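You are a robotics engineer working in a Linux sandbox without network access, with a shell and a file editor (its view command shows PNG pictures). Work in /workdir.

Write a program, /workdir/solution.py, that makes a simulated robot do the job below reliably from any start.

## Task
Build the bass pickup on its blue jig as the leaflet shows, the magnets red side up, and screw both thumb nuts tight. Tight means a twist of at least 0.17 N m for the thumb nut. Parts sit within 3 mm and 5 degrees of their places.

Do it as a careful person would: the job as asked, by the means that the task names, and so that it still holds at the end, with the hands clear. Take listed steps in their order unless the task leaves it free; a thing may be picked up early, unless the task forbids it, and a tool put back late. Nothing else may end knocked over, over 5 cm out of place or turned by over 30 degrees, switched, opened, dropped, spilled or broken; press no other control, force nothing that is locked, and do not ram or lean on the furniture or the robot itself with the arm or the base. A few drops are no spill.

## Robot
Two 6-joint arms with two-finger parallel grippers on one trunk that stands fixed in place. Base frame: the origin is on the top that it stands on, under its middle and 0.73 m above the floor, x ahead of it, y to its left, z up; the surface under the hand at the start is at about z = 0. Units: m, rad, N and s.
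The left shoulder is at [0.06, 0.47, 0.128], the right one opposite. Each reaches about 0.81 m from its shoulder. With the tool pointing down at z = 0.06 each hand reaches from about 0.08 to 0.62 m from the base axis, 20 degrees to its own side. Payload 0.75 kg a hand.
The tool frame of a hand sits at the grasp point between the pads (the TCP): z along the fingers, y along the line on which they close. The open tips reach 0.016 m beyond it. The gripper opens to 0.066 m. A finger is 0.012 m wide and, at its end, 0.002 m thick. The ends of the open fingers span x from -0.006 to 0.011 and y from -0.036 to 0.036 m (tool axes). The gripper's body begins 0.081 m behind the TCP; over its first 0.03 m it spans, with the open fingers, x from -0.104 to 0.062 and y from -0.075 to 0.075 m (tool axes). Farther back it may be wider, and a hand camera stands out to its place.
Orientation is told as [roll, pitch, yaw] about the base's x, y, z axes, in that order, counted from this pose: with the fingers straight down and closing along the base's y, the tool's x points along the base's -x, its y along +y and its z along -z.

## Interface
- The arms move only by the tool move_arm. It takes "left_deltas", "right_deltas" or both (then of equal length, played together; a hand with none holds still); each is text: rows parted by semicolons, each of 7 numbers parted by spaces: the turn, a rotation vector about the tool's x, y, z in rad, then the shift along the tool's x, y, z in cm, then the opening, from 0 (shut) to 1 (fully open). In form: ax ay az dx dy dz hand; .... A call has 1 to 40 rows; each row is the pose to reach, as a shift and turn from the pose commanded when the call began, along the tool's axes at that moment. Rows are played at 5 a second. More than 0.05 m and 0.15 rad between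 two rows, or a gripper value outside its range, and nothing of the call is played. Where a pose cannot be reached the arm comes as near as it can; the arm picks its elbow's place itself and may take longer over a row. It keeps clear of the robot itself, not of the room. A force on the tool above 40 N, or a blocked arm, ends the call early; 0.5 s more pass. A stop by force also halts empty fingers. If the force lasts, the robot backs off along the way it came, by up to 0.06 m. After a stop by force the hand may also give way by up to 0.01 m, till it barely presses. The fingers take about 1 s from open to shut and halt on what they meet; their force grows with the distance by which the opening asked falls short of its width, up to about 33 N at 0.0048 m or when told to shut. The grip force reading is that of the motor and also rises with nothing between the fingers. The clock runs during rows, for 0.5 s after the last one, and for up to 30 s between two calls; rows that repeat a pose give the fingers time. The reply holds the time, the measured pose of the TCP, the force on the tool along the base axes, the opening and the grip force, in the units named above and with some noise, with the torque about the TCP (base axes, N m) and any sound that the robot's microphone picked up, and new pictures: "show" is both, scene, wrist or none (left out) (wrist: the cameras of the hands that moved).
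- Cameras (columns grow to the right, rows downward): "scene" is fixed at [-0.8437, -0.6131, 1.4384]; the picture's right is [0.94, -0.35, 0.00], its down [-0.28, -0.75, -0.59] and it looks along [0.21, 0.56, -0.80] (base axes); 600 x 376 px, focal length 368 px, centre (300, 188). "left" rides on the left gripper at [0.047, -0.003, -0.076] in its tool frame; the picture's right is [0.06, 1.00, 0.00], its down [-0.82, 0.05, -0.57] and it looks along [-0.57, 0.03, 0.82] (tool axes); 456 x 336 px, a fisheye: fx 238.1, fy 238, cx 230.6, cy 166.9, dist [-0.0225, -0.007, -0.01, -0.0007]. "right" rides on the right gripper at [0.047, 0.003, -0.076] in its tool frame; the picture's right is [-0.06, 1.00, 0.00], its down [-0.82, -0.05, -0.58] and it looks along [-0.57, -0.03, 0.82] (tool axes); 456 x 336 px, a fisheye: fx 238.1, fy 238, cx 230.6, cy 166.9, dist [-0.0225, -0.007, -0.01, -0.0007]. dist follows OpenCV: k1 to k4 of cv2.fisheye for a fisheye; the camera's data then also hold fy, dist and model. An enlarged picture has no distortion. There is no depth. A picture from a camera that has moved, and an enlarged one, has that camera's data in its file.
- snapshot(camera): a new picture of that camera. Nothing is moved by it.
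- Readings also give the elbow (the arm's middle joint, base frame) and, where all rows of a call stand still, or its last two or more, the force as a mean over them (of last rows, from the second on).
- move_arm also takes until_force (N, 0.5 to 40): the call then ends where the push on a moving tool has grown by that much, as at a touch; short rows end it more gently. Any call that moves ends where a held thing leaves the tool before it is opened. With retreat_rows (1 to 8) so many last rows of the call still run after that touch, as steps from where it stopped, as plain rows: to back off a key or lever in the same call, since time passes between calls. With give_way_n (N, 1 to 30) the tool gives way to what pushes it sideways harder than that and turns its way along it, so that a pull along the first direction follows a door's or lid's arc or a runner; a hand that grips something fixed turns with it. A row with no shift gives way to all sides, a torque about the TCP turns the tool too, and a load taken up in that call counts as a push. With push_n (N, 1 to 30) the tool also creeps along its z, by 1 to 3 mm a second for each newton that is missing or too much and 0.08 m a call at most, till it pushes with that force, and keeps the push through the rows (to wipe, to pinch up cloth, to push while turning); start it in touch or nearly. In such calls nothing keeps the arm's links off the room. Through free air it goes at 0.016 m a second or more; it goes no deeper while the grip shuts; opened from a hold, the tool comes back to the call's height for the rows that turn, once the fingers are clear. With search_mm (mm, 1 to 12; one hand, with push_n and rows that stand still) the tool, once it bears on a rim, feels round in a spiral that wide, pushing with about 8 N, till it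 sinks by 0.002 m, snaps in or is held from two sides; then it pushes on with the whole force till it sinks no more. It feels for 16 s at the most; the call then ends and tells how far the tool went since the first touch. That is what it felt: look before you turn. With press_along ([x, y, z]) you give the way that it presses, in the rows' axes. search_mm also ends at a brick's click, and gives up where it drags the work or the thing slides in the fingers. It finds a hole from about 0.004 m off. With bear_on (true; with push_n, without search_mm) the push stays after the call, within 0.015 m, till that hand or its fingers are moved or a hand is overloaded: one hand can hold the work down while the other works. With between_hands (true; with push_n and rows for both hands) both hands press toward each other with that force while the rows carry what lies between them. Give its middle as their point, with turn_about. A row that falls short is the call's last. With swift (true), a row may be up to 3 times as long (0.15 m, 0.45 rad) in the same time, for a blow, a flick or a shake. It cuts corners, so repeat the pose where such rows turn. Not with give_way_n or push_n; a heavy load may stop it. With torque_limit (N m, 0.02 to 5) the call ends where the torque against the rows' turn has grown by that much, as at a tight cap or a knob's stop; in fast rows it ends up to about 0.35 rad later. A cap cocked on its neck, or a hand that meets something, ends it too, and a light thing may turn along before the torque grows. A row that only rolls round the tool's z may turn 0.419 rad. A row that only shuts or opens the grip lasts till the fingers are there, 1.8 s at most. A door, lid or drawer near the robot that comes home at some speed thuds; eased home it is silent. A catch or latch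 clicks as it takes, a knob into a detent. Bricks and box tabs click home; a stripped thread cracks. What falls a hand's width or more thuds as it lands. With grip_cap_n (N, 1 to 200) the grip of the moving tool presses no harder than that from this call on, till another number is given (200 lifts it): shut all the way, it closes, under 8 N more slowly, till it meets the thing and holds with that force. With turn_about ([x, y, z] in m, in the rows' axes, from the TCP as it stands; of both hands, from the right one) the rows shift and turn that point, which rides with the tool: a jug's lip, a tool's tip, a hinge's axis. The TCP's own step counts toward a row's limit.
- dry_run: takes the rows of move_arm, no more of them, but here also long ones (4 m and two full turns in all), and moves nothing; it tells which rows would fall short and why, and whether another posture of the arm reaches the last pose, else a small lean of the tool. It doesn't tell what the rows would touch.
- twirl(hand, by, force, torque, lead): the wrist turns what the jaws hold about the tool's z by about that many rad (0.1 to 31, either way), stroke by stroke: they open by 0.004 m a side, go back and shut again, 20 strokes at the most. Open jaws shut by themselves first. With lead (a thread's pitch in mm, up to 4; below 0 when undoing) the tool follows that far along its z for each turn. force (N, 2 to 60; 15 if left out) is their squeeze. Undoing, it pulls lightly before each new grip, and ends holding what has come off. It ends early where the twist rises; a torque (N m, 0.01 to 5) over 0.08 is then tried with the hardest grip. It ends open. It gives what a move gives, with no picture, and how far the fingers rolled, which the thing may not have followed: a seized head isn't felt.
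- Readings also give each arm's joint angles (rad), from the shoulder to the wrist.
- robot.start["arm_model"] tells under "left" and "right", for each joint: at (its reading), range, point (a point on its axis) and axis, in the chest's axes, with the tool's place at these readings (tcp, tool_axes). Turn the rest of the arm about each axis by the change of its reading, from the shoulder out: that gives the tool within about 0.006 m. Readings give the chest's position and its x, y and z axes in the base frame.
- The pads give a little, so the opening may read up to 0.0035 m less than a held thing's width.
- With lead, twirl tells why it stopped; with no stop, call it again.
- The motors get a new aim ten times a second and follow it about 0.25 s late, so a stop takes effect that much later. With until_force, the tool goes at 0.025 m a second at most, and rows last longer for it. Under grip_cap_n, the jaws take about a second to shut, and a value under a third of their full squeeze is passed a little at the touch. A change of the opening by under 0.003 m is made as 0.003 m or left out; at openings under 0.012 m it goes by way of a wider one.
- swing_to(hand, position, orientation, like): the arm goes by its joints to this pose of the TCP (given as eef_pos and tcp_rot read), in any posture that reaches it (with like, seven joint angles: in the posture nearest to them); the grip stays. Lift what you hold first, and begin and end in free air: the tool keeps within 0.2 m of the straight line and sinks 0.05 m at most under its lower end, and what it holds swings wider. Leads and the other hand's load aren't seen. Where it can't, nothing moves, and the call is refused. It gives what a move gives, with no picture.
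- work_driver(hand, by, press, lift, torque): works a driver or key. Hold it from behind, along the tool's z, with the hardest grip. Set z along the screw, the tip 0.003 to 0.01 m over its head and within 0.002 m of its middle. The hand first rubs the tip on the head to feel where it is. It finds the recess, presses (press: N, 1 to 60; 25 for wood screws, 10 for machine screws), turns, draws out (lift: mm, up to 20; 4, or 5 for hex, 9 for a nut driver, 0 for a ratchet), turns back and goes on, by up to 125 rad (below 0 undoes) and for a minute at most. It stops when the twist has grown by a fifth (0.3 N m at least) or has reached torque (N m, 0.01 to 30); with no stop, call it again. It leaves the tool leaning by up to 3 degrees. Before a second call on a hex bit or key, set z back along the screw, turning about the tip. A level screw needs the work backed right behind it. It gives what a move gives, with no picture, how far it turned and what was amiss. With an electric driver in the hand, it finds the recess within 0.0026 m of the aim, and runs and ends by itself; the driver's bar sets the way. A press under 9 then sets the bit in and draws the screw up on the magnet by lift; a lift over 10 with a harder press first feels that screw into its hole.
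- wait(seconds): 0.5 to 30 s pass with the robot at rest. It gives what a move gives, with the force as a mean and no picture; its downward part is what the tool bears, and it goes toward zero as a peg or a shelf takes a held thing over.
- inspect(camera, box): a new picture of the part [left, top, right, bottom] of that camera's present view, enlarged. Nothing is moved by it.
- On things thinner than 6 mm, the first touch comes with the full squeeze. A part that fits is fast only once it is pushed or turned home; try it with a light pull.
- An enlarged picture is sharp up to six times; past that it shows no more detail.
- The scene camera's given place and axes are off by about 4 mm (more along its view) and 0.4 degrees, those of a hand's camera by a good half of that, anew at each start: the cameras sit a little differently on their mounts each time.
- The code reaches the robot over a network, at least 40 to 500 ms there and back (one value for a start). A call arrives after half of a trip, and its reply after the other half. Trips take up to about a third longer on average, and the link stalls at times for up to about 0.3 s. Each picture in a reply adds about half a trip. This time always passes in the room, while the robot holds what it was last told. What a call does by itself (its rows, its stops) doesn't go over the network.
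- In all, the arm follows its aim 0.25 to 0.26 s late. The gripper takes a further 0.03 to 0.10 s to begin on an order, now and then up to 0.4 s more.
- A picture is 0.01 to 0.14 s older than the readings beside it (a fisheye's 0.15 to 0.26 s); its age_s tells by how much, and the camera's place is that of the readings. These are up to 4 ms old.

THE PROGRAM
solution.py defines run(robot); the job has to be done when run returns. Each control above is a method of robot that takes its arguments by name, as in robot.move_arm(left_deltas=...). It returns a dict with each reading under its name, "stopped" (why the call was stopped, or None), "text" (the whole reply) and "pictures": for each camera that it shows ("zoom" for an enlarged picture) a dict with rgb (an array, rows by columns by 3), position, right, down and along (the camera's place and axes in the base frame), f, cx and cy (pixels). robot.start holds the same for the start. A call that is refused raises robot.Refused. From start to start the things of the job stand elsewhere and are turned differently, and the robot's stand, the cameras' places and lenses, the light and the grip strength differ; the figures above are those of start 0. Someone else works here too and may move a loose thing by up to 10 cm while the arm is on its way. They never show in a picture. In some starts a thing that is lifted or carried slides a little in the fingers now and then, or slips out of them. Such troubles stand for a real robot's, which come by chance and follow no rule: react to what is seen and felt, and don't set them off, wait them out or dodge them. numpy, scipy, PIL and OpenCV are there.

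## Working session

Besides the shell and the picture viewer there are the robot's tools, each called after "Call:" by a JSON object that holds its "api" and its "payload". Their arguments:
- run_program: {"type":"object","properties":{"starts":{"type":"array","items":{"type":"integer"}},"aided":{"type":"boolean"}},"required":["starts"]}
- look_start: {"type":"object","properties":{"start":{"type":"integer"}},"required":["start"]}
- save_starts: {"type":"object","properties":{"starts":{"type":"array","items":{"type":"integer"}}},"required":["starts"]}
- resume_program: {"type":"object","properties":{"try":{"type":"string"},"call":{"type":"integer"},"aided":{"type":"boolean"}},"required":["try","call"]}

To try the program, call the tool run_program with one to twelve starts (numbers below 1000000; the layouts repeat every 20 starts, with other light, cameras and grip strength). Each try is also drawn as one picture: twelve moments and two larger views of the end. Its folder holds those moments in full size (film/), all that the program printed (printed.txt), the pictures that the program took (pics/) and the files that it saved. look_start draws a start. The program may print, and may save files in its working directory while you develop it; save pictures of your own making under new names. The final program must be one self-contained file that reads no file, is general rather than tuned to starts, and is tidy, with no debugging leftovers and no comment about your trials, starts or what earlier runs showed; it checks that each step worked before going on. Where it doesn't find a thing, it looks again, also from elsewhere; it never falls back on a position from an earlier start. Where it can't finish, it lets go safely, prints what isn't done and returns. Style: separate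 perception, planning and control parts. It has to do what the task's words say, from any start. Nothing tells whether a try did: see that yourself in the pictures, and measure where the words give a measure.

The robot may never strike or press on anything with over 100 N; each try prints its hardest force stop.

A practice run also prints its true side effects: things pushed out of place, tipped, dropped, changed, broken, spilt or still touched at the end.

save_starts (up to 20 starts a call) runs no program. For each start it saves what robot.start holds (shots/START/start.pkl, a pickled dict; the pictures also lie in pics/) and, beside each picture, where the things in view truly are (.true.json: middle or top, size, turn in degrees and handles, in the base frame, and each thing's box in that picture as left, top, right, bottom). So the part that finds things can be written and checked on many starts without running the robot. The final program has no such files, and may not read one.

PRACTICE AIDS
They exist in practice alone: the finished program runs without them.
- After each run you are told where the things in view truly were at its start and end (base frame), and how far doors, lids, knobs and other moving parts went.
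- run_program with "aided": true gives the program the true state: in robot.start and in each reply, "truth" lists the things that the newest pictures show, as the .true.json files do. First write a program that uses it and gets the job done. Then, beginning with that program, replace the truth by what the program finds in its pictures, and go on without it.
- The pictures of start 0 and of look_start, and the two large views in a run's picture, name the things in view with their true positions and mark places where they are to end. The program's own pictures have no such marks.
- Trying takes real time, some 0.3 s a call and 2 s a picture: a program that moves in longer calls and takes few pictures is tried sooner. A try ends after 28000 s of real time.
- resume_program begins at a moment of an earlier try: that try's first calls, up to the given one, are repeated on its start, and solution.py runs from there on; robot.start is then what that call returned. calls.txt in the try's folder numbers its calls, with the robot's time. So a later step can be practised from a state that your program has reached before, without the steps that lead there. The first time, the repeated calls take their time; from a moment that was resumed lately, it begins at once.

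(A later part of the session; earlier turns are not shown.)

View /workdir/view/b.png

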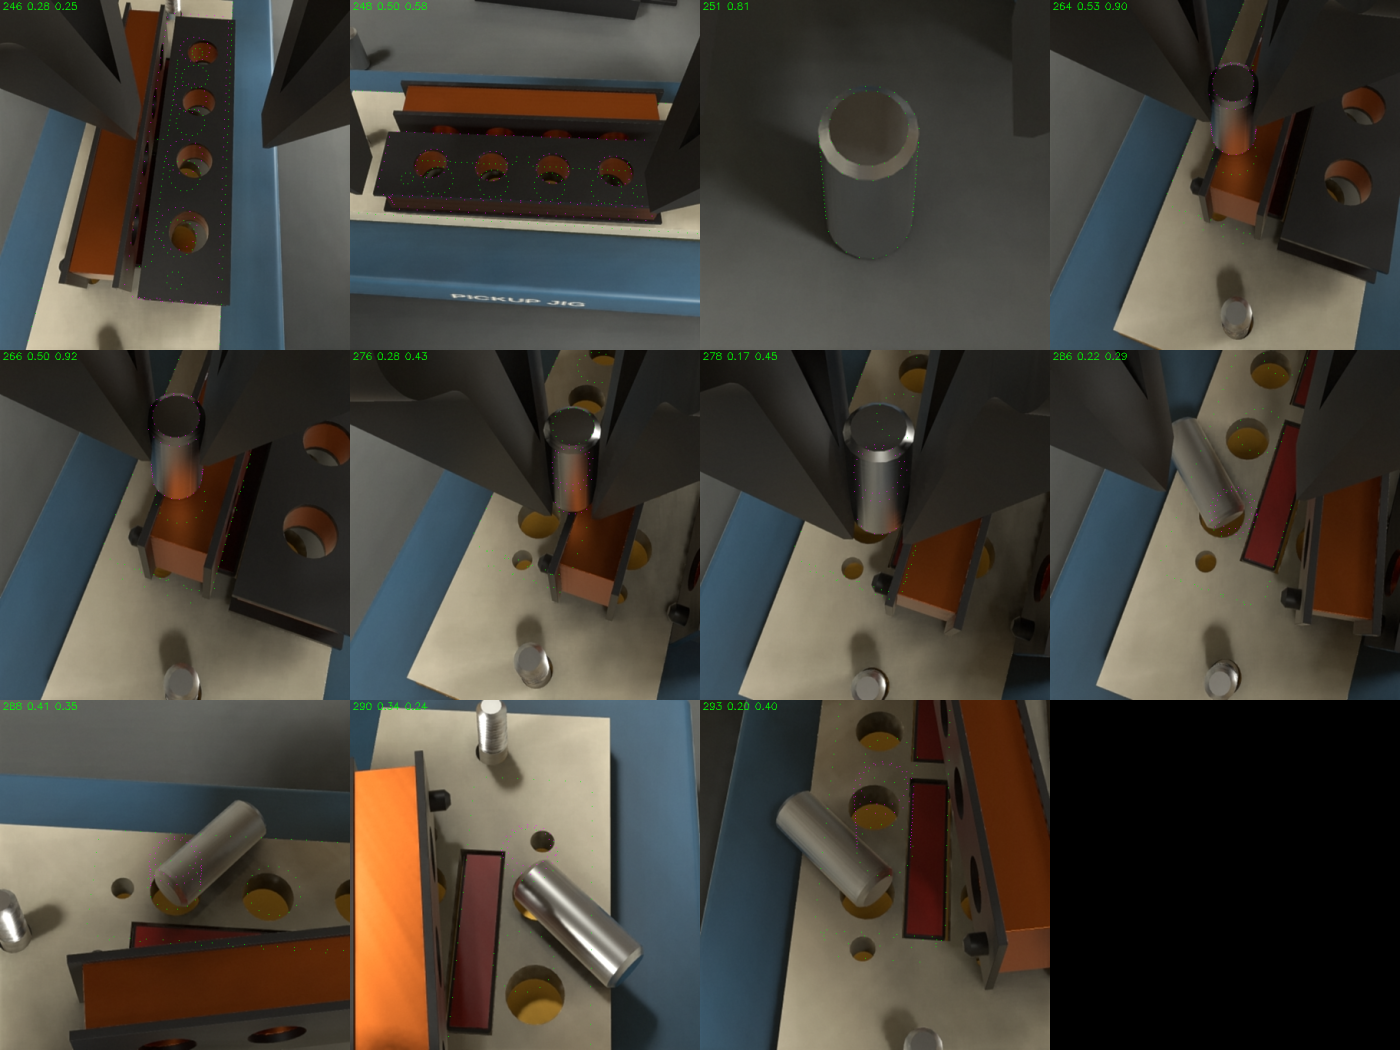

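```bash
cd /workdir; ls; wc -l src/*.py; cat runs/020_start5/dev.txt | cut -c1-220 | head -300
```

```text
build.py
dev
exp
mont.py
pics
runs
shots
solution.py
src
start0
tools_list.py
view
  112 src/00_head.py
  308 src/10_parts.py
  248 src/20_vision.py
  119 src/25_search.py
   89 src/30_kin.py
   58 src/35_calib.py
  293 src/40_plan.py
  250 src/50_arm.py
  210 src/60_scout.py
  250 src/70_job.py
 1937 total
[429 0s] === STATE 15
[429 0s] MOVE thumb nut 0 [204.4 30.6 25.0] (left seat cost 0.01 lean 0.00 0.00 open 37.60 drop 0.00 [328.3 97.4 86.8])
[431 844s]   sight thumb nut 0.69 74 [-0.5 -0.9 -2.2 -1.0 -0.0 0.0]
[432 846s]    settle 0 True [0.5 -0.1 0.4 -0.9 -4.2 -1.1]
[434 850s]    settle 1 True [-0.4 0.2 0.5 0.1 -1.0 6.2]
[435 851s]   gripped 22.70 30.50 [0.5 0.4 0.5 -2.4 -1.5 7.7]
[439 862s]   held thumb nut 0.79 61 [0.4 0.1 -0.1 -7.6 5.0 -0.0]
[439 862s]   stack jig 0.92 44 [-0.2 -0.2 -0.9 0.0 -0.4 0.5]
[441 864s]   held thumb nut 0.77 60 [0.2 0.1 -0.3 -10.4 -3.1 -0.0]
[441 864s]   stack jig 0.96 29 [-0.5 0.2 0.1 -0.2 0.7 0.5]
[442 866s]    settle 1 True [0.2 -0.3 -0.4 2.4 -1.2 0.6]
[443 868s]   in 8.84 5.50 [-0.0 0.3 0.0 -8.4 4.5 0.0]
[444 870s]   in 5.58 5.50 [0.3 -0.1 -0.0 0.3 3.4 0.4]
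[444 870s]   in 5.58 5.50 [0.3 -0.1 -0.0 0.3 3.4 0.4]
[444 870s] limits -2.99 2.99 -1.00
[445 887s]    felt ([0.1 0.0 -0.1]) [-0.6 0.6 0.9] 22.70
[446 888s]    eased [0.1 0.0 -0.0 -0.1 -0.0 0.6] None
[446 888s] after 5.49
[450 892s] NUT  0.66 [-0.5 -0.0 5.4] in tool [-1.1 0.2 8.8] ((ver 90.00 51.00) (nut 68.00 59.00))
[452 895s]    settle 2 True [-0.4 0.5 0.5 -14.6 -5.7 6.4]
[454 902s] stroke 0 Tz 30.00 q6 -2.88 defl -14.24 w 22.70 29.60 ()
[458 908s] NUT  0.68 [-0.2 -0.7 4.7] in tool [-0.5 0.2 9.1] ((ver 90.00 51.00) (nut 99.00 59.00))
[460 912s]    settle 2 True [0.2 -0.0 0.6 -10.4 -0.8 44.7]
[462 918s] stroke 1 Tz 80.00 q6 -2.89 defl -9.09 w 22.70 30.00 ()
[466 924s] NUT  0.65 [-0.4 -0.5 4.1] in tool [1.1 -0.5 7.8] ((ver 90.00 51.00) (nut 130.00 58.00))
[467 926s]    settle 1 True [-0.5 0.4 0.3 -9.1 0.9 -7.2]
[469 935s] stroke 2 Tz 50.00 q6 -2.89 defl -7.00 w 22.60 30.20 ()
[473 941s] NUT  0.65 [-0.3 -0.4 2.9] in tool [-0.1 0.0 8.6] ((ver 90.00 51.00) (nut 159.00 57.00))
[473 941s]    settle 0 True [-0.0 0.0 -0.5 -11.3 0.6 0.0]
[475 950s] stroke 3 Tz 80.00 q6 -2.87 defl -10.36 w 22.70 30.00 ()
[479 956s] NUT  0.74 [-0.2 -0.6 2.4] in tool [1.0 -0.3 8.5] ((ver 90.00 51.00) (nut -170.00 56.00))
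[483 962s]    settle 4 False [-0.4 -0.6 -0.0 -11.9 2.9 20.1]
[485 969s] stroke 4 Tz 60.00 q6 -2.88 defl -11.41 w 22.70 30.00 ()
[489 975s] NUT  0.71 [-0.1 -0.1 0.8] in tool [0.1 -0.6 9.3] ((ver 90.00 51.00) (nut -140.00 55.00))
[493 981s]    settle 4 True [-0.2 0.6 -0.2 -7.3 4.0 -35.5]
[495 989s] stroke 5 Tz 30.00 q6 -2.87 defl -19.42 w 22.40 30.10 ()
[499 995s] NUT  0.60 [-0.2 -0.8 0.5] in tool [0.4 -0.2 8.0] ((ver 90.00 51.00) (nut -112.00 54.00))
[499 995s]    settle 0 True [0.3 -0.4 0.0 -10.2 2.3 0.0]
[501 1002s] stroke 6 Tz -70.00 q6 -1.04 defl 3937.79 w 22.90 29.90 (stopped in row 15 (left hand): the torque grew by the amount asked; the commanded pose is now the measured one)
[502 1002s] NUT stopped 0.70 [-0.0 0.1 0.6] in tool [0.9 -0.0 7.5] ((ver 90.00 50.00) (nut 23.00 53.00))
[503 1003s]    eased [-0.0 0.0 -0.0 0.0 0.0 2.0] None
[507 1008s] NUT  0.65 [-0.2 -0.8 0.0] in tool [-1.4 0.3 8.5] ((ver 90.00 50.00) (nut 23.00 53.00))
[510 1013s]    settle 3 True [0.2 -0.0 -0.5 -8.6 3.5 21.4]
[512 1016s] step Tz 80.00 q6 2.62 defl -7.05 w 22.60 30.10 ()
[513 1016s] NUT  0.75 [-0.2 -0.3 -0.1] in tool [-0.5 -0.0 8.6] ((ver 90.00 50.00) (nut 14.00 53.00))
[514 1018s] step Tz 160.00 q6 2.37 defl -6.97 w 22.50 30.30 ()
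[515 1018s] NUT  0.67 [-0.2 -0.3 0.0] in tool [-0.6 -0.0 8.5] ((ver 90.00 50.00) (nut 3.00 53.00))
[516 1020s] step Tz 110.00 q6 2.12 defl -10.39 w 22.60 30.00 ()
[517 1020s] NUT  0.69 [-0.2 -0.2 -0.1] in tool [-0.8 0.0 8.5] ((ver 90.00 50.00) (nut -8.00 53.00))
[518 1022s] step Tz 90.00 q6 1.87 defl -4.04 w 22.60 30.50 ()
[519 1022s] NUT  0.70 [-0.1 -0.5 -0.0] in tool [-0.8 0.1 8.1] ((ver 90.00 50.00) (nut -17.00 53.00))
[520 1024s] step Tz 20.00 q6 1.62 defl -8.57 w 22.60 30.50 ()
[521 1024s] NUT  0.64 [-0.1 -0.5 -0.0] in tool [-0.9 0.1 7.6] ((ver 90.00 50.00) (nut -22.00 53.00))
[522 1026s] step Tz 170.00 q6 1.37 defl -8.70 w 22.70 30.30 ()
[523 1026s] NUT  0.72 [-0.2 -0.5 0.0] in tool [-1.4 0.1 6.9] ((ver 90.00 50.00) (nut -28.00 53.00))
[524 1028s] step Tz 140.00 q6 1.11 defl -1.65 w 22.40 30.10 ()
[525 1028s] NUT  0.70 [-0.1 -0.4 -0.2] in tool [-3.6 0.0 6.6] ((ver 90.00 50.00) (nut -31.00 53.00))
[526 1030s] step Tz 90.00 q6 0.87 defl -7.85 w 21.50 29.90 ()
[527 1030s] NUT  0.75 [-0.2 -0.4 -0.2] in tool [-6.0 0.1 6.1] ((ver 90.00 50.00) (nut -33.00 53.00))
[528 1032s] step Tz 110.00 q6 0.62 defl -6.97 w 19.20 29.60 ()
[529 1032s] NUT  0.72 [-0.4 -0.3 -0.3] in tool [-8.7 0.1 5.9] ((ver 90.00 50.00) (nut -33.00 53.00))
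[530 1034s] step Tz 20.00 q6 0.37 defl -6.15 w 15.90 29.90 ()
[531 1034s] NUT  0.71 [1.4 -0.6 0.2] in tool [-11.3 -0.0 5.5] ((ver 89.00 50.00) (nut -36.00 53.00))
[535 1038s] NUT  0.11 [-0.0 -0.1 -0.2] in tool [-11.8 -24.3 10.4] ((ver 90.00 50.00) (nut -35.00 53.00))
[539 1045s]    settle 4 False [16.5 17.3 -3.7 32.3 0.6 31.7]
[541 1050s] limit .25 Tz 40.00 q6 1.84 defl -15.14 w 0.00 23.20 ()
[542 1050s] NUT  0.71 [0.1 -0.0 4.2] in tool [-8.6 4.7 7.1] ((ver 90.00 50.00) (nut -27.00 53.00))
[542 1050s] FAILURE end
[542 1050s] === STATE 15
[543 1053s] real 797 s, cpu 3 s, 130 MB
```

```bash
cd /workdir; cat dev/nut1.py; cat dev/harness.py; cat build.py
```

```text
def _rep(r): return [l[:200] for l in r['text'].split('\n') if not l.startswith(('left_','right_','chest','truth','time','left joints','right joints'))][:3]
def _nut(self, arm, move, fitting):
    seat = move.seat; sign = arm.linkage.signs[5]; lo, hi = sorted(arm.linkage.limits[5] * sign)
    say('limits', lo, hi, sign)
    def look(tag=''):
        view = arm.look_at(np.vstack([carry(fitting.jig @ shift(z=h) @ fitting.offset, NUT.corners) for h in (0, 0.008)]), 8 * MM)
        m = fitting.jig @ fitting.offset; view.others = self.bench.stack(fitting.jig)
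        f = max((fit([view], NUT, raised(m, h * MM), spread_at(m, 1.5 * MM, 3 * MM, 0.01, 0.015), 1.5 * MM) for h in range(0, 8, 2)), key=Sighting.support)
        show(view, f)
        say('NUT', tag, f.score, (f.pose - m)[:3, 3] * 1e3, 'in tool', (inverse(arm.tool) @ f.pose)[:3, 3] * 1e3, [(t['name'][-3:], t['yaw'], t['foot_top_z'][0] * 1e3) for t in REC.truth if t['name'] in ('thumb nut', 'pickup cover') and t['centre'][2] > 0.05])
        return f
    def status(tag):
        say(tag, 'Tz', arm.reply[arm.side + '_wrist_torque'][2] * 1e3, 'q6', arm.q[5], 'defl', (arm.aim[5] - arm.q[5]) * 1e3, 'w', arm.width * 1e3, arm.reply[arm.side + '_grip_force'], _rep(arm.reply))
    arm.feel_in(-UP, 1 * MM, 3); say('after', fitting.height() * 1e3); t = raised(arm.tool, 0); 
    def regrip():
        arm.relax(); arm.grip(36 * MM); arm.roll(lo + 0.1 - arm.q[5] * sign, 0.4)
        f = look(); target = pose(arm.tool[:3, :3], f.pose[:3, 3]); target = level(target @ rot_x(np.pi)) @ TWIRLING_GRASP.tool
        if target[:3, 0] @ arm.tool[:3, 0] < 0: target = target @ rot_z(np.pi)
        arm.settle(target, FINGERTIP, 0.7 * MM, 0.8 * MM, 0.2, 4); arm.grip(0)
        return f
    for stroke in range(9):
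        regrip()
        through = arm.roll(hi - 0.1 - arm.q[5] * sign, 0.3, torque_limit=0.08); status('stroke %d' % stroke)
        if not through: break
    look('stopped'); arm.ease(); regrip()
    for k in range(10):
        arm.roll(0.25, 0.06); status('step'); look()
        if abs(arm.reply[arm.side + '_wrist_torque'][2]) > 0.42: break
    regrip(); arm.roll(1.0, 0.1, torque_limit=0.25); status('limit .25'); look()
    raise Failure('end')
Builder._screw_on = _nut
# ---------------- dev harness (not part of the final program) ----------------
import pickle as _pk, time as _time, traceback as _tb, io as _io, sys as _sys, os as _os, base64 as _b64, zlib as _zl
SLIPS = []; SHOWN = []
import faulthandler as _fh, signal as _sg, resource as _rs
_T0 = _time.time(); LIMIT = 3300
def _bark(*a): raise RuntimeError('WATCHDOG')
def _dog(t):
    _fh.dump_traceback_later(t + 100, exit=True, file=_OUT)
    try: _sg.signal(_sg.SIGALRM, _bark); _sg.alarm(t)
    except ValueError: pass
    if _time.time() - _T0 > LIMIT: _bark()
class Rec:
    """Records every call and reply."""
    def __init__(s, robot):
        s._r = robot; s.start = robot.start; s.Refused = robot.Refused; s.log = [('start', {}, robot.start)]; s.truth = robot.start.get('truth'); s.n = 0; s.t = 0
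    def __getattr__(s, name):
        f = getattr(s._r, name)
        def call(**kw):
            _dog(600); r = f(**kw); _dog(400); s.n += 1; s.t = r.get('time', s.t)
            s.log.append((name, kw, r))
            if r.get('truth'): s.truth = r['truth']
            return r
        return call
    def mark(s, tag, **kw): s.log.append(('mark', dict(tag=tag, **kw), {}))
_OUT = None; REC = None
def _fmt(a):
    if isinstance(a, (float, np.floating)): return '%.2f' % a
    if isinstance(a, np.ndarray): return '[' + ' '.join('%.1f' % v for v in a.ravel()) + ']'
    if isinstance(a, (list, tuple)): return '(' + ' '.join(_fmt(v) for v in a) + ')'
    return str(a)
def say(*a):
    if REC is None: print(*map(_fmt, a)); return
    print('[%d %.0fs]' % (REC.n, REC.t), *map(_fmt, a), file=_OUT); _OUT.flush()
SHAPES = {s.name: s for s in (JIG, HOLDER, PLATE, FRAME, MAGNET, COIL, POLE, COVER, NUT)}
def show(view, *found):
    """Saves the view with the fitted edges drawn on it, and what is needed to fit it again."""
    if REC is None: return
    im = np.ascontiguousarray(view.rgb.copy())
    for c, f in zip([(0, 255, 0), (255, 0, 255), (0, 255, 255)], found):
        if f is None: continue
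        keep = view.others; view.others = [o for o in keep if o.shape is not f.shape or gap(o.pose, f.pose) > 0.004]
        for p in view.pixels(carry(f.pose, view.edges_of(f.shape, f.pose)[:, :3])).round().astype(int): im[p[1], p[0]] = c
        view.others = keep
    im = np.ascontiguousarray(im[::-1, ::-1]); cv2.putText(im, '%d %s' % (REC.n, ' '.join('%.2f' % f.score for f in found if f)), (3, 12), 0, 0.42, (0, 255, 0), 1)
    _os.makedirs('o', exist_ok=True); cv2.imwrite('o/%04d.png' % REC.n, im[..., ::-1])
    SHOWN.append(dict(n=REC.n, errors=view.linkage.errors, others=[(o.shape.name, o.pose) for o in view.others], found=[(f.shape.name, f.pose) for f in found if f]))
def describe(b, m):
    t0, t1 = m.pick.pose @ m.grasp.tool, m.place.pose @ m.grasp.tool
    return [b.crew.arms[m.linkage].side, 'seat' if m.seat else 'SPOT', 'cost', m.cost, 'lean', (np.pi - tilt(t0)) / DEG, (np.pi - tilt(t1)) / DEG, 'open', m.pick.opening * 1e3, 'drop', m.place.drop * 1e3, t1[:3, 3] * 1e3]
def state_of(b):
    T = lambda ts: [(t.shape.name, t.pose) for t in ts]
    return dict(arms=[dict(errors=a.linkage.errors, bias=a.bias, aim=a.aim, sent=a.sent, opening=a.opening, out=a in b.crew.out) for a in b.crew.arms.values()],
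                jig=b.bench.jig, fixed=T(b.bench.fixed), loose=T(b.bench.loose), built=len(b.bench.built), spots=b.bench.free_spots)
def restore(b, st, reply=None):
    T = lambda ts: [Thing(SHAPES[n], m) for n, m in ts]
    for a, d in zip(b.crew.arms.values(), st['arms']):
        a.linkage.errors, a.bias, a.aim, a.sent, a.opening = d['errors'], d['bias'].copy(), d['aim'].copy(), d['sent'], d['opening']
        if not d['out']: b.crew.out.discard(a)
        if reply is not None: a.read(reply)
    b.bench.jig, b.bench.fixed, b.bench.loose, b.bench.built, b.bench.free_spots = st['jig'], T(st['fixed']), T(st['loose']), SEATS[:st['built']], st['spots']
TRIES = 10; RESUME = None; LAST = 17; BODY = None; STATES = {}
def _body(robot):
    Builder.ATTEMPTS = TRIES
    if RESUME:
        start, n, st = _pk.loads(_zl.decompress(_b64.b64decode(RESUME))); reply = robot.start
        if 'left_eef_pos' not in reply: reply = st['reply']
        robot.start = start; robot.n = n; robot.log[0] = ('start', {}, start); robot.log.append(('resume', dict(n=n), reply)); b = Builder(robot); restore(b, st, reply)
    else:
        b = Builder(robot); b.prepare()
    if BODY: return BODY(b)
    try:
        for seat in SEATS[len(b.bench.built):LAST]:
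            STATES[robot.n] = dict(state_of(b), reply=[r for _, _, r in robot.log if 'left_eef_pos' in r][-1]); say('=== STATE', len(b.bench.built))
            _pk.dump(STATES, open('states.pkl', 'wb'))
            b.fill(seat)
    except Failure as failure:
        say('FAILURE', failure); print('Not finished:', failure)
    STATES[robot.n] = dict(state_of(b), reply=[r for _, _, r in robot.log if 'left_eef_pos' in r][-1]); say('=== STATE', len(b.bench.built))
    b.finish()
def run(robot):
    global _OUT, REC, _T0
    _T0 = _time.time()
    _OUT = open('dev.txt', 'w'); REC = Rec(robot); t = _time.time(); _dog(400)
    try: _body(REC)
    except Exception: say(_tb.format_exc()); print(_tb.format_exc()[-600:])
    _sg.alarm(0); say('real %.0f s, cpu %.0f s, %d MB' % (_time.time() - t, _time.process_time(), _rs.getrusage(0).ru_maxrss / 1024))
    _pk.dump(REC.log, open('log.pkl', 'wb')); _pk.dump((SLIPS, SHOWN), open('extra.pkl', 'wb')); _pk.dump(STATES, open('states.pkl', 'wb'))
"""build.py final | build.py [last=N] [resume=RUN:CALL] [extra.py]"""
import sys,glob,re,pickle,base64,zlib
src=''.join(open(f).read() for f in sorted(glob.glob('/workdir/src/*.py')))
har=open('/workdir/dev/harness.py').read()
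open('/workdir/dev/sol.py','w').write(src+'\n\n'+har)
if sys.argv[1:]==['final']:
    out=''.join(l for l in src.splitlines(True) if not l.rstrip().endswith('# dev'))
else:
    out=src+'\n\n'+har
    for a in sys.argv[1:]:
        if a.startswith('last='): out+='\nLAST = %d\n'%int(a[5:])
        elif a.startswith('limit='): out+='\nLIMIT = %d\n'%int(a[6:])
        elif a.startswith('tries='): out+='\nTRIES = %d\n'%int(a[6:])
        elif a.startswith('resume='):
            run,n=a[7:].split(':');d=glob.glob('/workdir/runs/'+run+'*')[0]
            start=dict(pickle.load(open(d+'/log.pkl','rb'))[0][2]);st=pickle.load(open(d+'/states.pkl','rb'))[int(n)]
            start['pictures']={k:dict(p,rgb=p['rgb']*0) for k,p in start['pictures'].items()}
            out+='\nRESUME = %r\n'%base64.b64encode(zlib.compress(pickle.dumps((start,int(n),st))))
        else: out+='\n\n'+open(a).read()
open('/workdir/solution.py','w').write(out)
```

```bash
cd /workdir; cat src/00_head.py src/10_parts.py
```

```text
"""Builds the bass pickup on its jig with two soft arms and their hand cameras.

The file has five parts: geometry, part models, perception, planning and control,
followed by the job itself. Poses are 4 x 4 matrices in the base frame, lengths in m.
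"""
import itertools
import time
from dataclasses import dataclass, replace
from functools import cached_property, lru_cache, partial

import cv2
import numpy as np
from scipy.optimize import least_squares
from scipy.spatial import ConvexHull
from scipy.spatial.transform import Rotation

cv2.setNumThreads(1)

# ======================================================================================
# Geometry
# ======================================================================================

MM = 1e-3
DEG = np.pi / 180
UP = np.array([0.0, 0.0, 1.0])
TOOL_DOWN = np.diag([-1.0, 1.0, -1.0])


def pose(rotation=None, position=(0, 0, 0)):
    m = np.eye(4)
    if rotation is not None:
        m[:3, :3] = rotation
    m[:3, 3] = position
    return m


def shift(x=0.0, y=0.0, z=0.0):
    return pose(None, (x, y, z))


def turn(rotvec):
    return pose(cv2.Rodrigues(np.array(rotvec, float))[0])


def rot_x(angle):
    return turn((angle, 0, 0))


def rot_y(angle):
    return turn((0, angle, 0))


def rot_z(angle):
    return turn((0, 0, angle))


def inverse(m):
    return pose(m[:3, :3].T, -m[:3, :3].T @ m[:3, 3])


def nudge(six):
    """The pose with this shift and rotation vector."""
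    return pose(turn(six[3:6])[:3, :3], six[:3])


def rotvec_of(m):
    return Rotation.from_matrix(m[:3, :3]).as_rotvec()


def difference(a, b):
    """The shift and rotation vector that lead from a to b, along a's axes."""
    step = inverse(a) @ b
    return np.r_[step[:3, 3], rotvec_of(step)]


def carry(m, points):
    return np.asarray(points) @ m[:3, :3].T + m[:3, 3]


def unit(v):
    return v / (np.linalg.norm(v, axis=-1, keepdims=True) + 1e-12)


def heading(m):
    return np.arctan2(m[1, 0], m[0, 0])


def tilt(m):
    return np.arccos(np.clip(m[2, 2], -1, 1))


def wrap(angle):
    return (angle + np.pi) % (2 * np.pi) - np.pi


def level(m):
    """The upright pose with the same place and heading."""
    return shift(*m[:3, 3]) @ rot_z(heading(m))


def gap(a, b):
    return np.linalg.norm(a[:3, 3] - b[:3, 3])


def raised(m, height):
    return shift(z=height) @ m



def angle_about(axis, a, b):
    """The turn about the axis that takes direction a to direction b."""
    return np.arctan2(axis @ np.cross(a, b), a @ b - (a @ axis) * (b @ axis))

# ======================================================================================
# Part models. A part's origin is the middle of its top face, x runs along its length.
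# ======================================================================================

BOARD_TOP, HOLDER_TOP, JIG_TOP = 12 * MM, 20 * MM, 40 * MM
REST_HEIGHT = 8 * MM
STUD_X, STUD_TOP = 60 * MM, 27 * MM
POLE_X = np.array([-28.5, -9.5, 9.5, 28.5]) * MM
ROW_Y = 11.6 * MM
PEG_X = 39.5 * MM
SLOT_X = 19.5 * MM


def segment(a, b, contrast=0, rim=False, spacing=2 * MM):
    """Edge samples: point, tangent, contrast (1: the face on the left is the brighter one),
    and whether they show only as a rim against what lies behind the part."""
    a, b = np.array(a, float), np.array(b, float)
    count = max(3, round(np.linalg.norm(b - a) / spacing))
    share = (np.arange(count)[:, None] + 0.75) / (count + 0.5)
    return np.c_[a + share * (b - a), np.tile([*unit(b - a), contrast, rim], (count, 1))]


def rectangle(half_x, half_y, z, x=0.0, hole=False, **kind):
    corners = [(x + sx * half_x, sy * half_y, z) for sx, sy in ((-1, -1), (1, -1), (1, 1), (-1, 1))]
    corners = corners[::-1] if hole else corners
    return np.vstack([segment(a, b, **kind) for a, b in zip(corners, corners[1:] + corners[:1])])


def uprights(half_x, half_y, top, bottom, **kind):
    return np.vstack([segment((sx * half_x, sy * half_y, top), (sx * half_x, sy * half_y, bottom), **kind)
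                      for sx in (-1, 1) for sy in (-1, 1)])


def circle(x, y, z, radius, count=16, hole=False, contrast=0, rim=False):
    a = (np.arange(count) + 0.5) * 2 * np.pi / count
    way = -1 if hole else 1
    return np.c_[x + radius * np.cos(a), y + radius * np.sin(a), np.full(count, z),
                 -way * np.sin(a), way * np.cos(a), np.tile([0, contrast, rim], (count, 1))]


def block(half_x, half_y, top, bottom, x=0.0):
    """Corners of a box."""
    return np.array(list(itertools.product((x - half_x, x + half_x), (-half_y, half_y), (top, bottom))))


def drum(radius, top, bottom, x=0.0):
    """Corners of a prism that stands for a cylinder."""
    return np.vstack([circle(x, 0, z, radius)[:, :3] for z in (top, bottom)])


def bounding_planes(corners):
    """Rows (normal, offset) with normal . p + offset <= 0 inside the corners' hull."""
    return np.unique(np.round(ConvexHull(corners).equations, 7), axis=0)


def moved_planes(m, planes):
    return planes @ inverse(m)


def blocked(points, eye, planes, margin):
    """Which points the convex body, grown by the margin, hides from the eye."""
    at_point = points @ planes[:, :3].T + planes[:, 3] - margin
    at_eye = planes[:, :3] @ eye + planes[:, 3] - margin
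    with np.errstate(divide="ignore", invalid="ignore"):
        crossing = at_point / (at_point - at_eye)
    enter = np.where((at_point > 0) & (at_eye <= 0), crossing, 0.0).max(axis=1)
    leave = np.where((at_point <= 0) & (at_eye > 0), crossing, 1.0).min(axis=1)
    return (enter < leave) & ~((at_point > 0) & (at_eye > 0)).any(axis=1)


class Shape:
    """A thing as the cameras see it (edges, round flanks) and as fingers meet it (convex lumps).

    lies: the attitudes in which it is looked for; doubles: turns that leave it looking much the same;
    two_faced: it may go in either way up.
    """

    def __init__(self, name, edges, lumps, flanks=(), tone="colour", lies=(np.eye(4),), doubles=(),
                 is_round=False, two_faced=False, middle=None):
        self.name = name
        self.edges = np.vstack(edges) if edges else None
        self.flanks = flanks
        self.lumps = lumps
        self.tone = tone
        self.lies, self.doubles, self.is_round, self.two_faced = lies, doubles, is_round, two_faced
        self.solids = [bounding_planes(lump) for lump in lumps]
        self.corners = np.vstack(lumps)
        self.middle = (self.corners.min(axis=0) + self.corners.max(axis=0)) / 2 if middle is None else np.array(middle)
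        self.radius = np.linalg.norm(self.corners - self.middle, axis=1).max()

    def outline(self, eye):
        """The edges that can be seen from the eye, which is given in the part's frame."""
        edges = [self.edges]
        for x, radius, top, bottom in self.flanks:
            towards = eye[:2] - (x, 0)
            spread = np.arccos(min(1.0, radius / (np.linalg.norm(towards) + 1e-9)))
            if spread > 0.3:
                for side in (-1, 1):
                    a = np.arctan2(towards[1], towards[0]) + side * spread
                    px, py = x + radius * np.cos(a), radius * np.sin(a)
                    edges.append(segment((px, py, top), (px, py, bottom), spacing=1.2 * MM))
        edges = np.vstack(edges)
        probes = edges[:, :3] + 3 * MM * edges[:, 7:] * unit(edges[:, :3] - eye)
        hidden = np.zeros(len(edges), bool)
        for planes in self.solids:
            hidden |= blocked(probes, eye, planes, -0.08 * MM)
        return edges[~hidden]

    def turned(self, m, rotation):
        """The pose m after a turn about the part's middle, in its own axes."""
        return m @ shift(*self.middle) @ rotation @ shift(*-self.middle)

    def lowest(self, m):
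        return carry(m, self.corners)[:, 2].min()

    def highest(self, m):
        return carry(m, self.corners)[:, 2].max()

    def twins(self, m):
        """The poses that cannot be told from m."""
        spins = np.array([0, np.pi])
        if self.is_round:
            spins = np.arange(24) * 15 * DEG + (np.arctan2(m[2, 1], m[2, 0]) if abs(m[2, 2]) < 0.999 else 0)
        flips = rolls(0, 180) if self.two_faced else rolls(0)
        return np.array([self.turned(m, rot_z(spin) @ flip) for flip in flips for spin in spins])

    def squared(self, m, slack=5 * DEG):
        """The pose m, laid flat on a face if it nearly is."""
        up = m[2, :3]
        flat = np.sign(up) * (np.abs(up) == np.abs(up).max())
        if self.is_round and not flat[2]:
            flat = unit(up * (1, 1, 0))
        if flat @ up < np.cos(slack):
            return m
        return self.turned(m, turn(np.cross(flat, up)))

    @cached_property
    def skin(self):
        """Points along the lumps' edges, for clearance checks."""
        points = [self.corners, self.middle[None]]
        for lump in self.lumps:
            pairs = {tuple(sorted(pair)) for face in ConvexHull(lump).simplices for pair in itertools.combinations(face, 2)}
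            for a, b in pairs:
                points.append(np.linspace(lump[a], lump[b], 2 + int(np.linalg.norm(lump[a] - lump[b]) / (4 * MM))))
        points = np.vstack(points)
        return points[np.unique(np.round(points / (2 * MM)), axis=0, return_index=True)[1]]


@dataclass(eq=False)
class Thing:
    shape: Shape
    pose: np.ndarray

    @property
    def middle(self):
        return carry(self.pose, self.shape.middle)


def clearance(a, b):
    """About the gap between two things; below zero where they overlap."""
    apart = np.linalg.norm(a.middle - b.middle) - a.shape.radius - b.shape.radius
    if apart > 15 * MM:
        return apart
    relative = inverse(b.pose) @ a.pose
    return min((points @ planes[:, :3].T + planes[:, 3]).max(axis=1).min()
               for points, solids in ((carry(relative, a.shape.skin), b.shape.solids),
                                      (carry(inverse(relative), b.shape.skin), a.shape.solids))
               for planes in solids)


def rolls(*degrees):
    return [rot_x(angle * DEG) for angle in degrees]


def ear(side):
    """Edges of one of the cover's ears."""
    corners = np.array([(46.9 * side, -10, -13.5), (70 * side, -10, -13.5), (70 * side, 10, -13.5), (46.9 * side, 10, -13.5)])
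    return np.vstack([segment(a, b) for a, b in zip(corners * MM, corners[1:] * MM)]
                     + [circle(side * STUD_X, 0, -13.5 * MM, 3.6 * MM, 12, True)])


JIG = Shape(
    "jig",
    [rectangle(85.1 * MM, 45.1 * MM, z * MM, contrast=1, rim=True, spacing=3 * MM) for z in (-2.8, -21.8)]
    + [circle(x, 0, 24.3 * MM, 3.1 * MM, 10, contrast=-1, rim=True) for x in (-STUD_X, STUD_X)],
    [np.vstack([block(85.1 * MM, 45.1 * MM, -2.8 * MM, -21.8 * MM), block(81.6 * MM, 41.6 * MM, 0, 0)])]
    + [drum(3 * MM, STUD_TOP, 0, x) for x in (-STUD_X, STUD_X)],
    [(x, 3.1 * MM, 23 * MM, 14 * MM) for x in (-STUD_X, STUD_X)], tone="blue", middle=(0, 0, 0))

HOLDER = Shape(
    "wooden holder",
    [rectangle(87.5 * MM, 42 * MM, 0, spacing=3 * MM)]
    + [circle(x * MM, y * MM, 0, 5.25 * MM, 16, True, 1) for x in (-67.5, -22.5, 22.5, 67.5) for y in (-25, 25)],
    [block(87.5 * MM, 42 * MM, 0, -8 * MM)])

PLATE = Shape(
    "baseplate",
    [rectangle(70 * MM, 25 * MM, 0, spacing=3 * MM)] + [circle(x, 0, 0, 3.35 * MM, 14, True) for x in (-STUD_X, STUD_X)],
    [block(70 * MM, 25 * MM, 0, -1.4 * MM)], two_faced=True)

FRAME = Shape(
    "spacer frame",
    [rectangle(70 * MM, 25 * MM, 0, contrast=1, spacing=3 * MM)]
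    + [circle(x, y, 0, 5.1 * MM, 16, True, 1) for x in POLE_X for y in (-ROW_Y, ROW_Y)]
    + [circle(x, y, 0, 2.2 * MM, 8, True, 1) for x in (-PEG_X, PEG_X) for y in (-ROW_Y, ROW_Y)]
    + [circle(x, 0, 0, 3.25 * MM, 12, True, 1) for x in (-STUD_X, STUD_X)]
    + [rectangle(17.35 * MM, 4.35 * MM, 0, x, True, contrast=1) for x in (-SLOT_X, SLOT_X)],
    [block(70 * MM, 25 * MM, 0, -8 * MM)], two_faced=True)

MAGNET = Shape(
    "bar magnet",
    [rectangle(16.35 * MM, 3.35 * MM, 0, contrast=1, spacing=1.2 * MM)]
    + [rectangle(16.85 * MM, 3.85 * MM, z, rim=True) for z in (-0.2 * MM, -7.8 * MM)],
    [block(16.85 * MM, 3.85 * MM, 0, -7.8 * MM)], doubles=rolls(90, 180, 270))

COIL = Shape(
    "wound coil",
    [rectangle(44 * MM, 11 * MM, z * MM, spacing=3 * MM) for z in (0, -14)]
    + [rectangle(44 * MM, 11 * MM, z * MM, spacing=6 * MM) for z in (-1.5, -12.5)]
    + [rectangle(41.5 * MM, 10 * MM, z * MM, spacing=6 * MM) for z in (-1.5, -12.5)]
    + [uprights(41.5 * MM, 10 * MM, -1.5 * MM, -12.5 * MM)]
    + [circle(x, 0, z, 5.05 * MM, 16, True) for x in POLE_X for z in (0, -14 * MM)]
    + [circle(x, 0, z * MM, r * MM, 10) for x in (-PEG_X, PEG_X) for z, r in ((-17.1, 1.9), (-14.1, 1.95))],
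    [block(41.5 * MM, 10 * MM, -1.5 * MM, -12.5 * MM)]
    + [block(44 * MM, 11 * MM, z * MM, (z - 1.5) * MM) for z in (0, -12.5)]
    + [drum(1.9 * MM, -14 * MM, -17.9 * MM, x) for x in (-PEG_X, PEG_X)],
    [(x, 1.9 * MM, -14.3 * MM, -17 * MM) for x in (-PEG_X, PEG_X)],
    lies=rolls(0, 20, -20, 40, -40, 90), doubles=rolls(180), middle=(0, 0, -7 * MM))

POLE = Shape(
    "pole piece",
    [circle(0, 0, z * MM, r * MM, 20) for z, r in ((0, 3.73), (-1.05, 4.72), (-23.95, 4.72), (-25, 3.73))],
    [np.vstack([drum(3.73 * MM, 0, -25 * MM), drum(4.72 * MM, -1.05 * MM, -23.95 * MM)])],
    [(0, 4.72 * MM, -1.5 * MM, -23.5 * MM)], lies=rolls(0, 90), is_round=True, two_faced=True)

COVER = Shape(
    "pickup cover",
    [rectangle(46.9 * MM, 25.4 * MM, z, spacing=3 * MM) for z in (0, -16 * MM)]
    + [circle(x, y, 0, 5.5 * MM, 16, True) for x in POLE_X for y in (-ROW_Y, ROW_Y)] + [ear(-1), ear(1)],
    [block(46.9 * MM, 25.4 * MM, 0, -16 * MM), block(70 * MM, 10 * MM, -13.5 * MM, -16 * MM)])

NUT = Shape(
    "thumb nut",
    [circle(0, 0, z * MM, 11.8 * MM, 30) for z in (-0.3, -9.5)]
    + [circle(0, 0, z * MM, 3.3 * MM, 16, True) for z in (0, -26)] + [circle(0, 0, -25.7 * MM, 6 * MM, 20)],
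    [drum(11.8 * MM, 0, -9.5 * MM), drum(6 * MM, -9.5 * MM, -26 * MM)],
    [(0, 11.8 * MM, -1 * MM, -9 * MM), (0, 6 * MM, -11 * MM, -25 * MM)], lies=rolls(0, 70, 90, 180), is_round=True)

HAND = Shape("hand", [], [block(83 * MM, 75 * MM, -81 * MM, -115 * MM, -21 * MM),
                          block(21 * MM, 25 * MM, -62 * MM, -81 * MM, 50 * MM)])

FINGERTIP = np.array([3.55, 0, 16.0]) * MM      # midway between the fingers' ends, in the tool frame


def finger_corner(width, side, near, outer, back):
    """A corner of a wedge finger's cross-section, so far back from its end."""
    x = 5.0 * MM + 0.19 * back if near else -5.0 * MM - 0.355 * back
    y = width / 2 - 0.1 * MM + 0.1 * back + outer * (1.7 * MM + 0.375 * back)
    return FINGERTIP + (x, side * y, -back)


def fingers(width):
    """Both fingers at this opening, in the tool frame."""
    return finger_pair(round(width, 4))


@lru_cache(maxsize=512)
def finger_pair(width):
    edges, lumps = [], []
    for side in (-1, 1):
        corner = partial(finger_corner, width, side)
        edges += [segment(corner(1, 0, 0), corner(0, 0, 0), spacing=0.8 * MM),
                  segment(corner(1, 0, 0), corner(1, 1, 0)),
                  segment(corner(0, 0, 0), corner(0, 0, 35 * MM), spacing=1.2 * MM),
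                  segment(corner(1, 1, 0), corner(1, 1, 25 * MM), spacing=1.2 * MM)]
        lumps.append(np.array([corner(*c) for c in itertools.product((0, 1), (0, 1), (0, 75 * MM))]))
    return Shape("fingers", edges, lumps)


@dataclass(eq=False)
class Seat:
    """A part's place on the jig, and how it gets there.

    entry: how high above its place it first meets its guide; catch: how far it has to be in
    before it may be let go; guide: the seat of the part that guides it, or None for the jig;
    thread: how much of the way it has to be screwed.
    """
    shape: Shape
    offset: np.ndarray
    entry: float
    catch: float
    guide: "Seat" = None
    thread: float = 0.0


def leaflet_order():
    plate = Seat(PLATE, shift(z=1.4 * MM), STUD_TOP, 18 * MM)
    frame = Seat(FRAME, shift(z=10.5 * MM), STUD_TOP - 2.5 * MM, 18 * MM)
    magnets = [Seat(MAGNET, shift(x, 0, 10.5 * MM), 8 * MM, 2.5 * MM, frame) for x in (-SLOT_X, SLOT_X)]
    coils = [Seat(COIL, shift(0, y, 24.5 * MM), 4 * MM, 0.5 * MM, frame) for y in (ROW_Y, -ROW_Y)]
    poles = [Seat(POLE, coil.offset @ shift(x, 0, 3 * MM), 22 * MM, 8 * MM, coil) for x in POLE_X for coil in coils]
    cover = Seat(COVER, shift(z=26.5 * MM), STUD_TOP - 10.5 * MM, 15 * MM)
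    nuts = [Seat(NUT, shift(x, 0, 39 * MM), STUD_TOP - 13 * MM, 0, thread=5.5 * MM) for x in (-STUD_X, STUD_X)]
    return [plate, frame, *magnets, *coils, *poles, cover, *nuts]


SEATS = leaflet_order()
```

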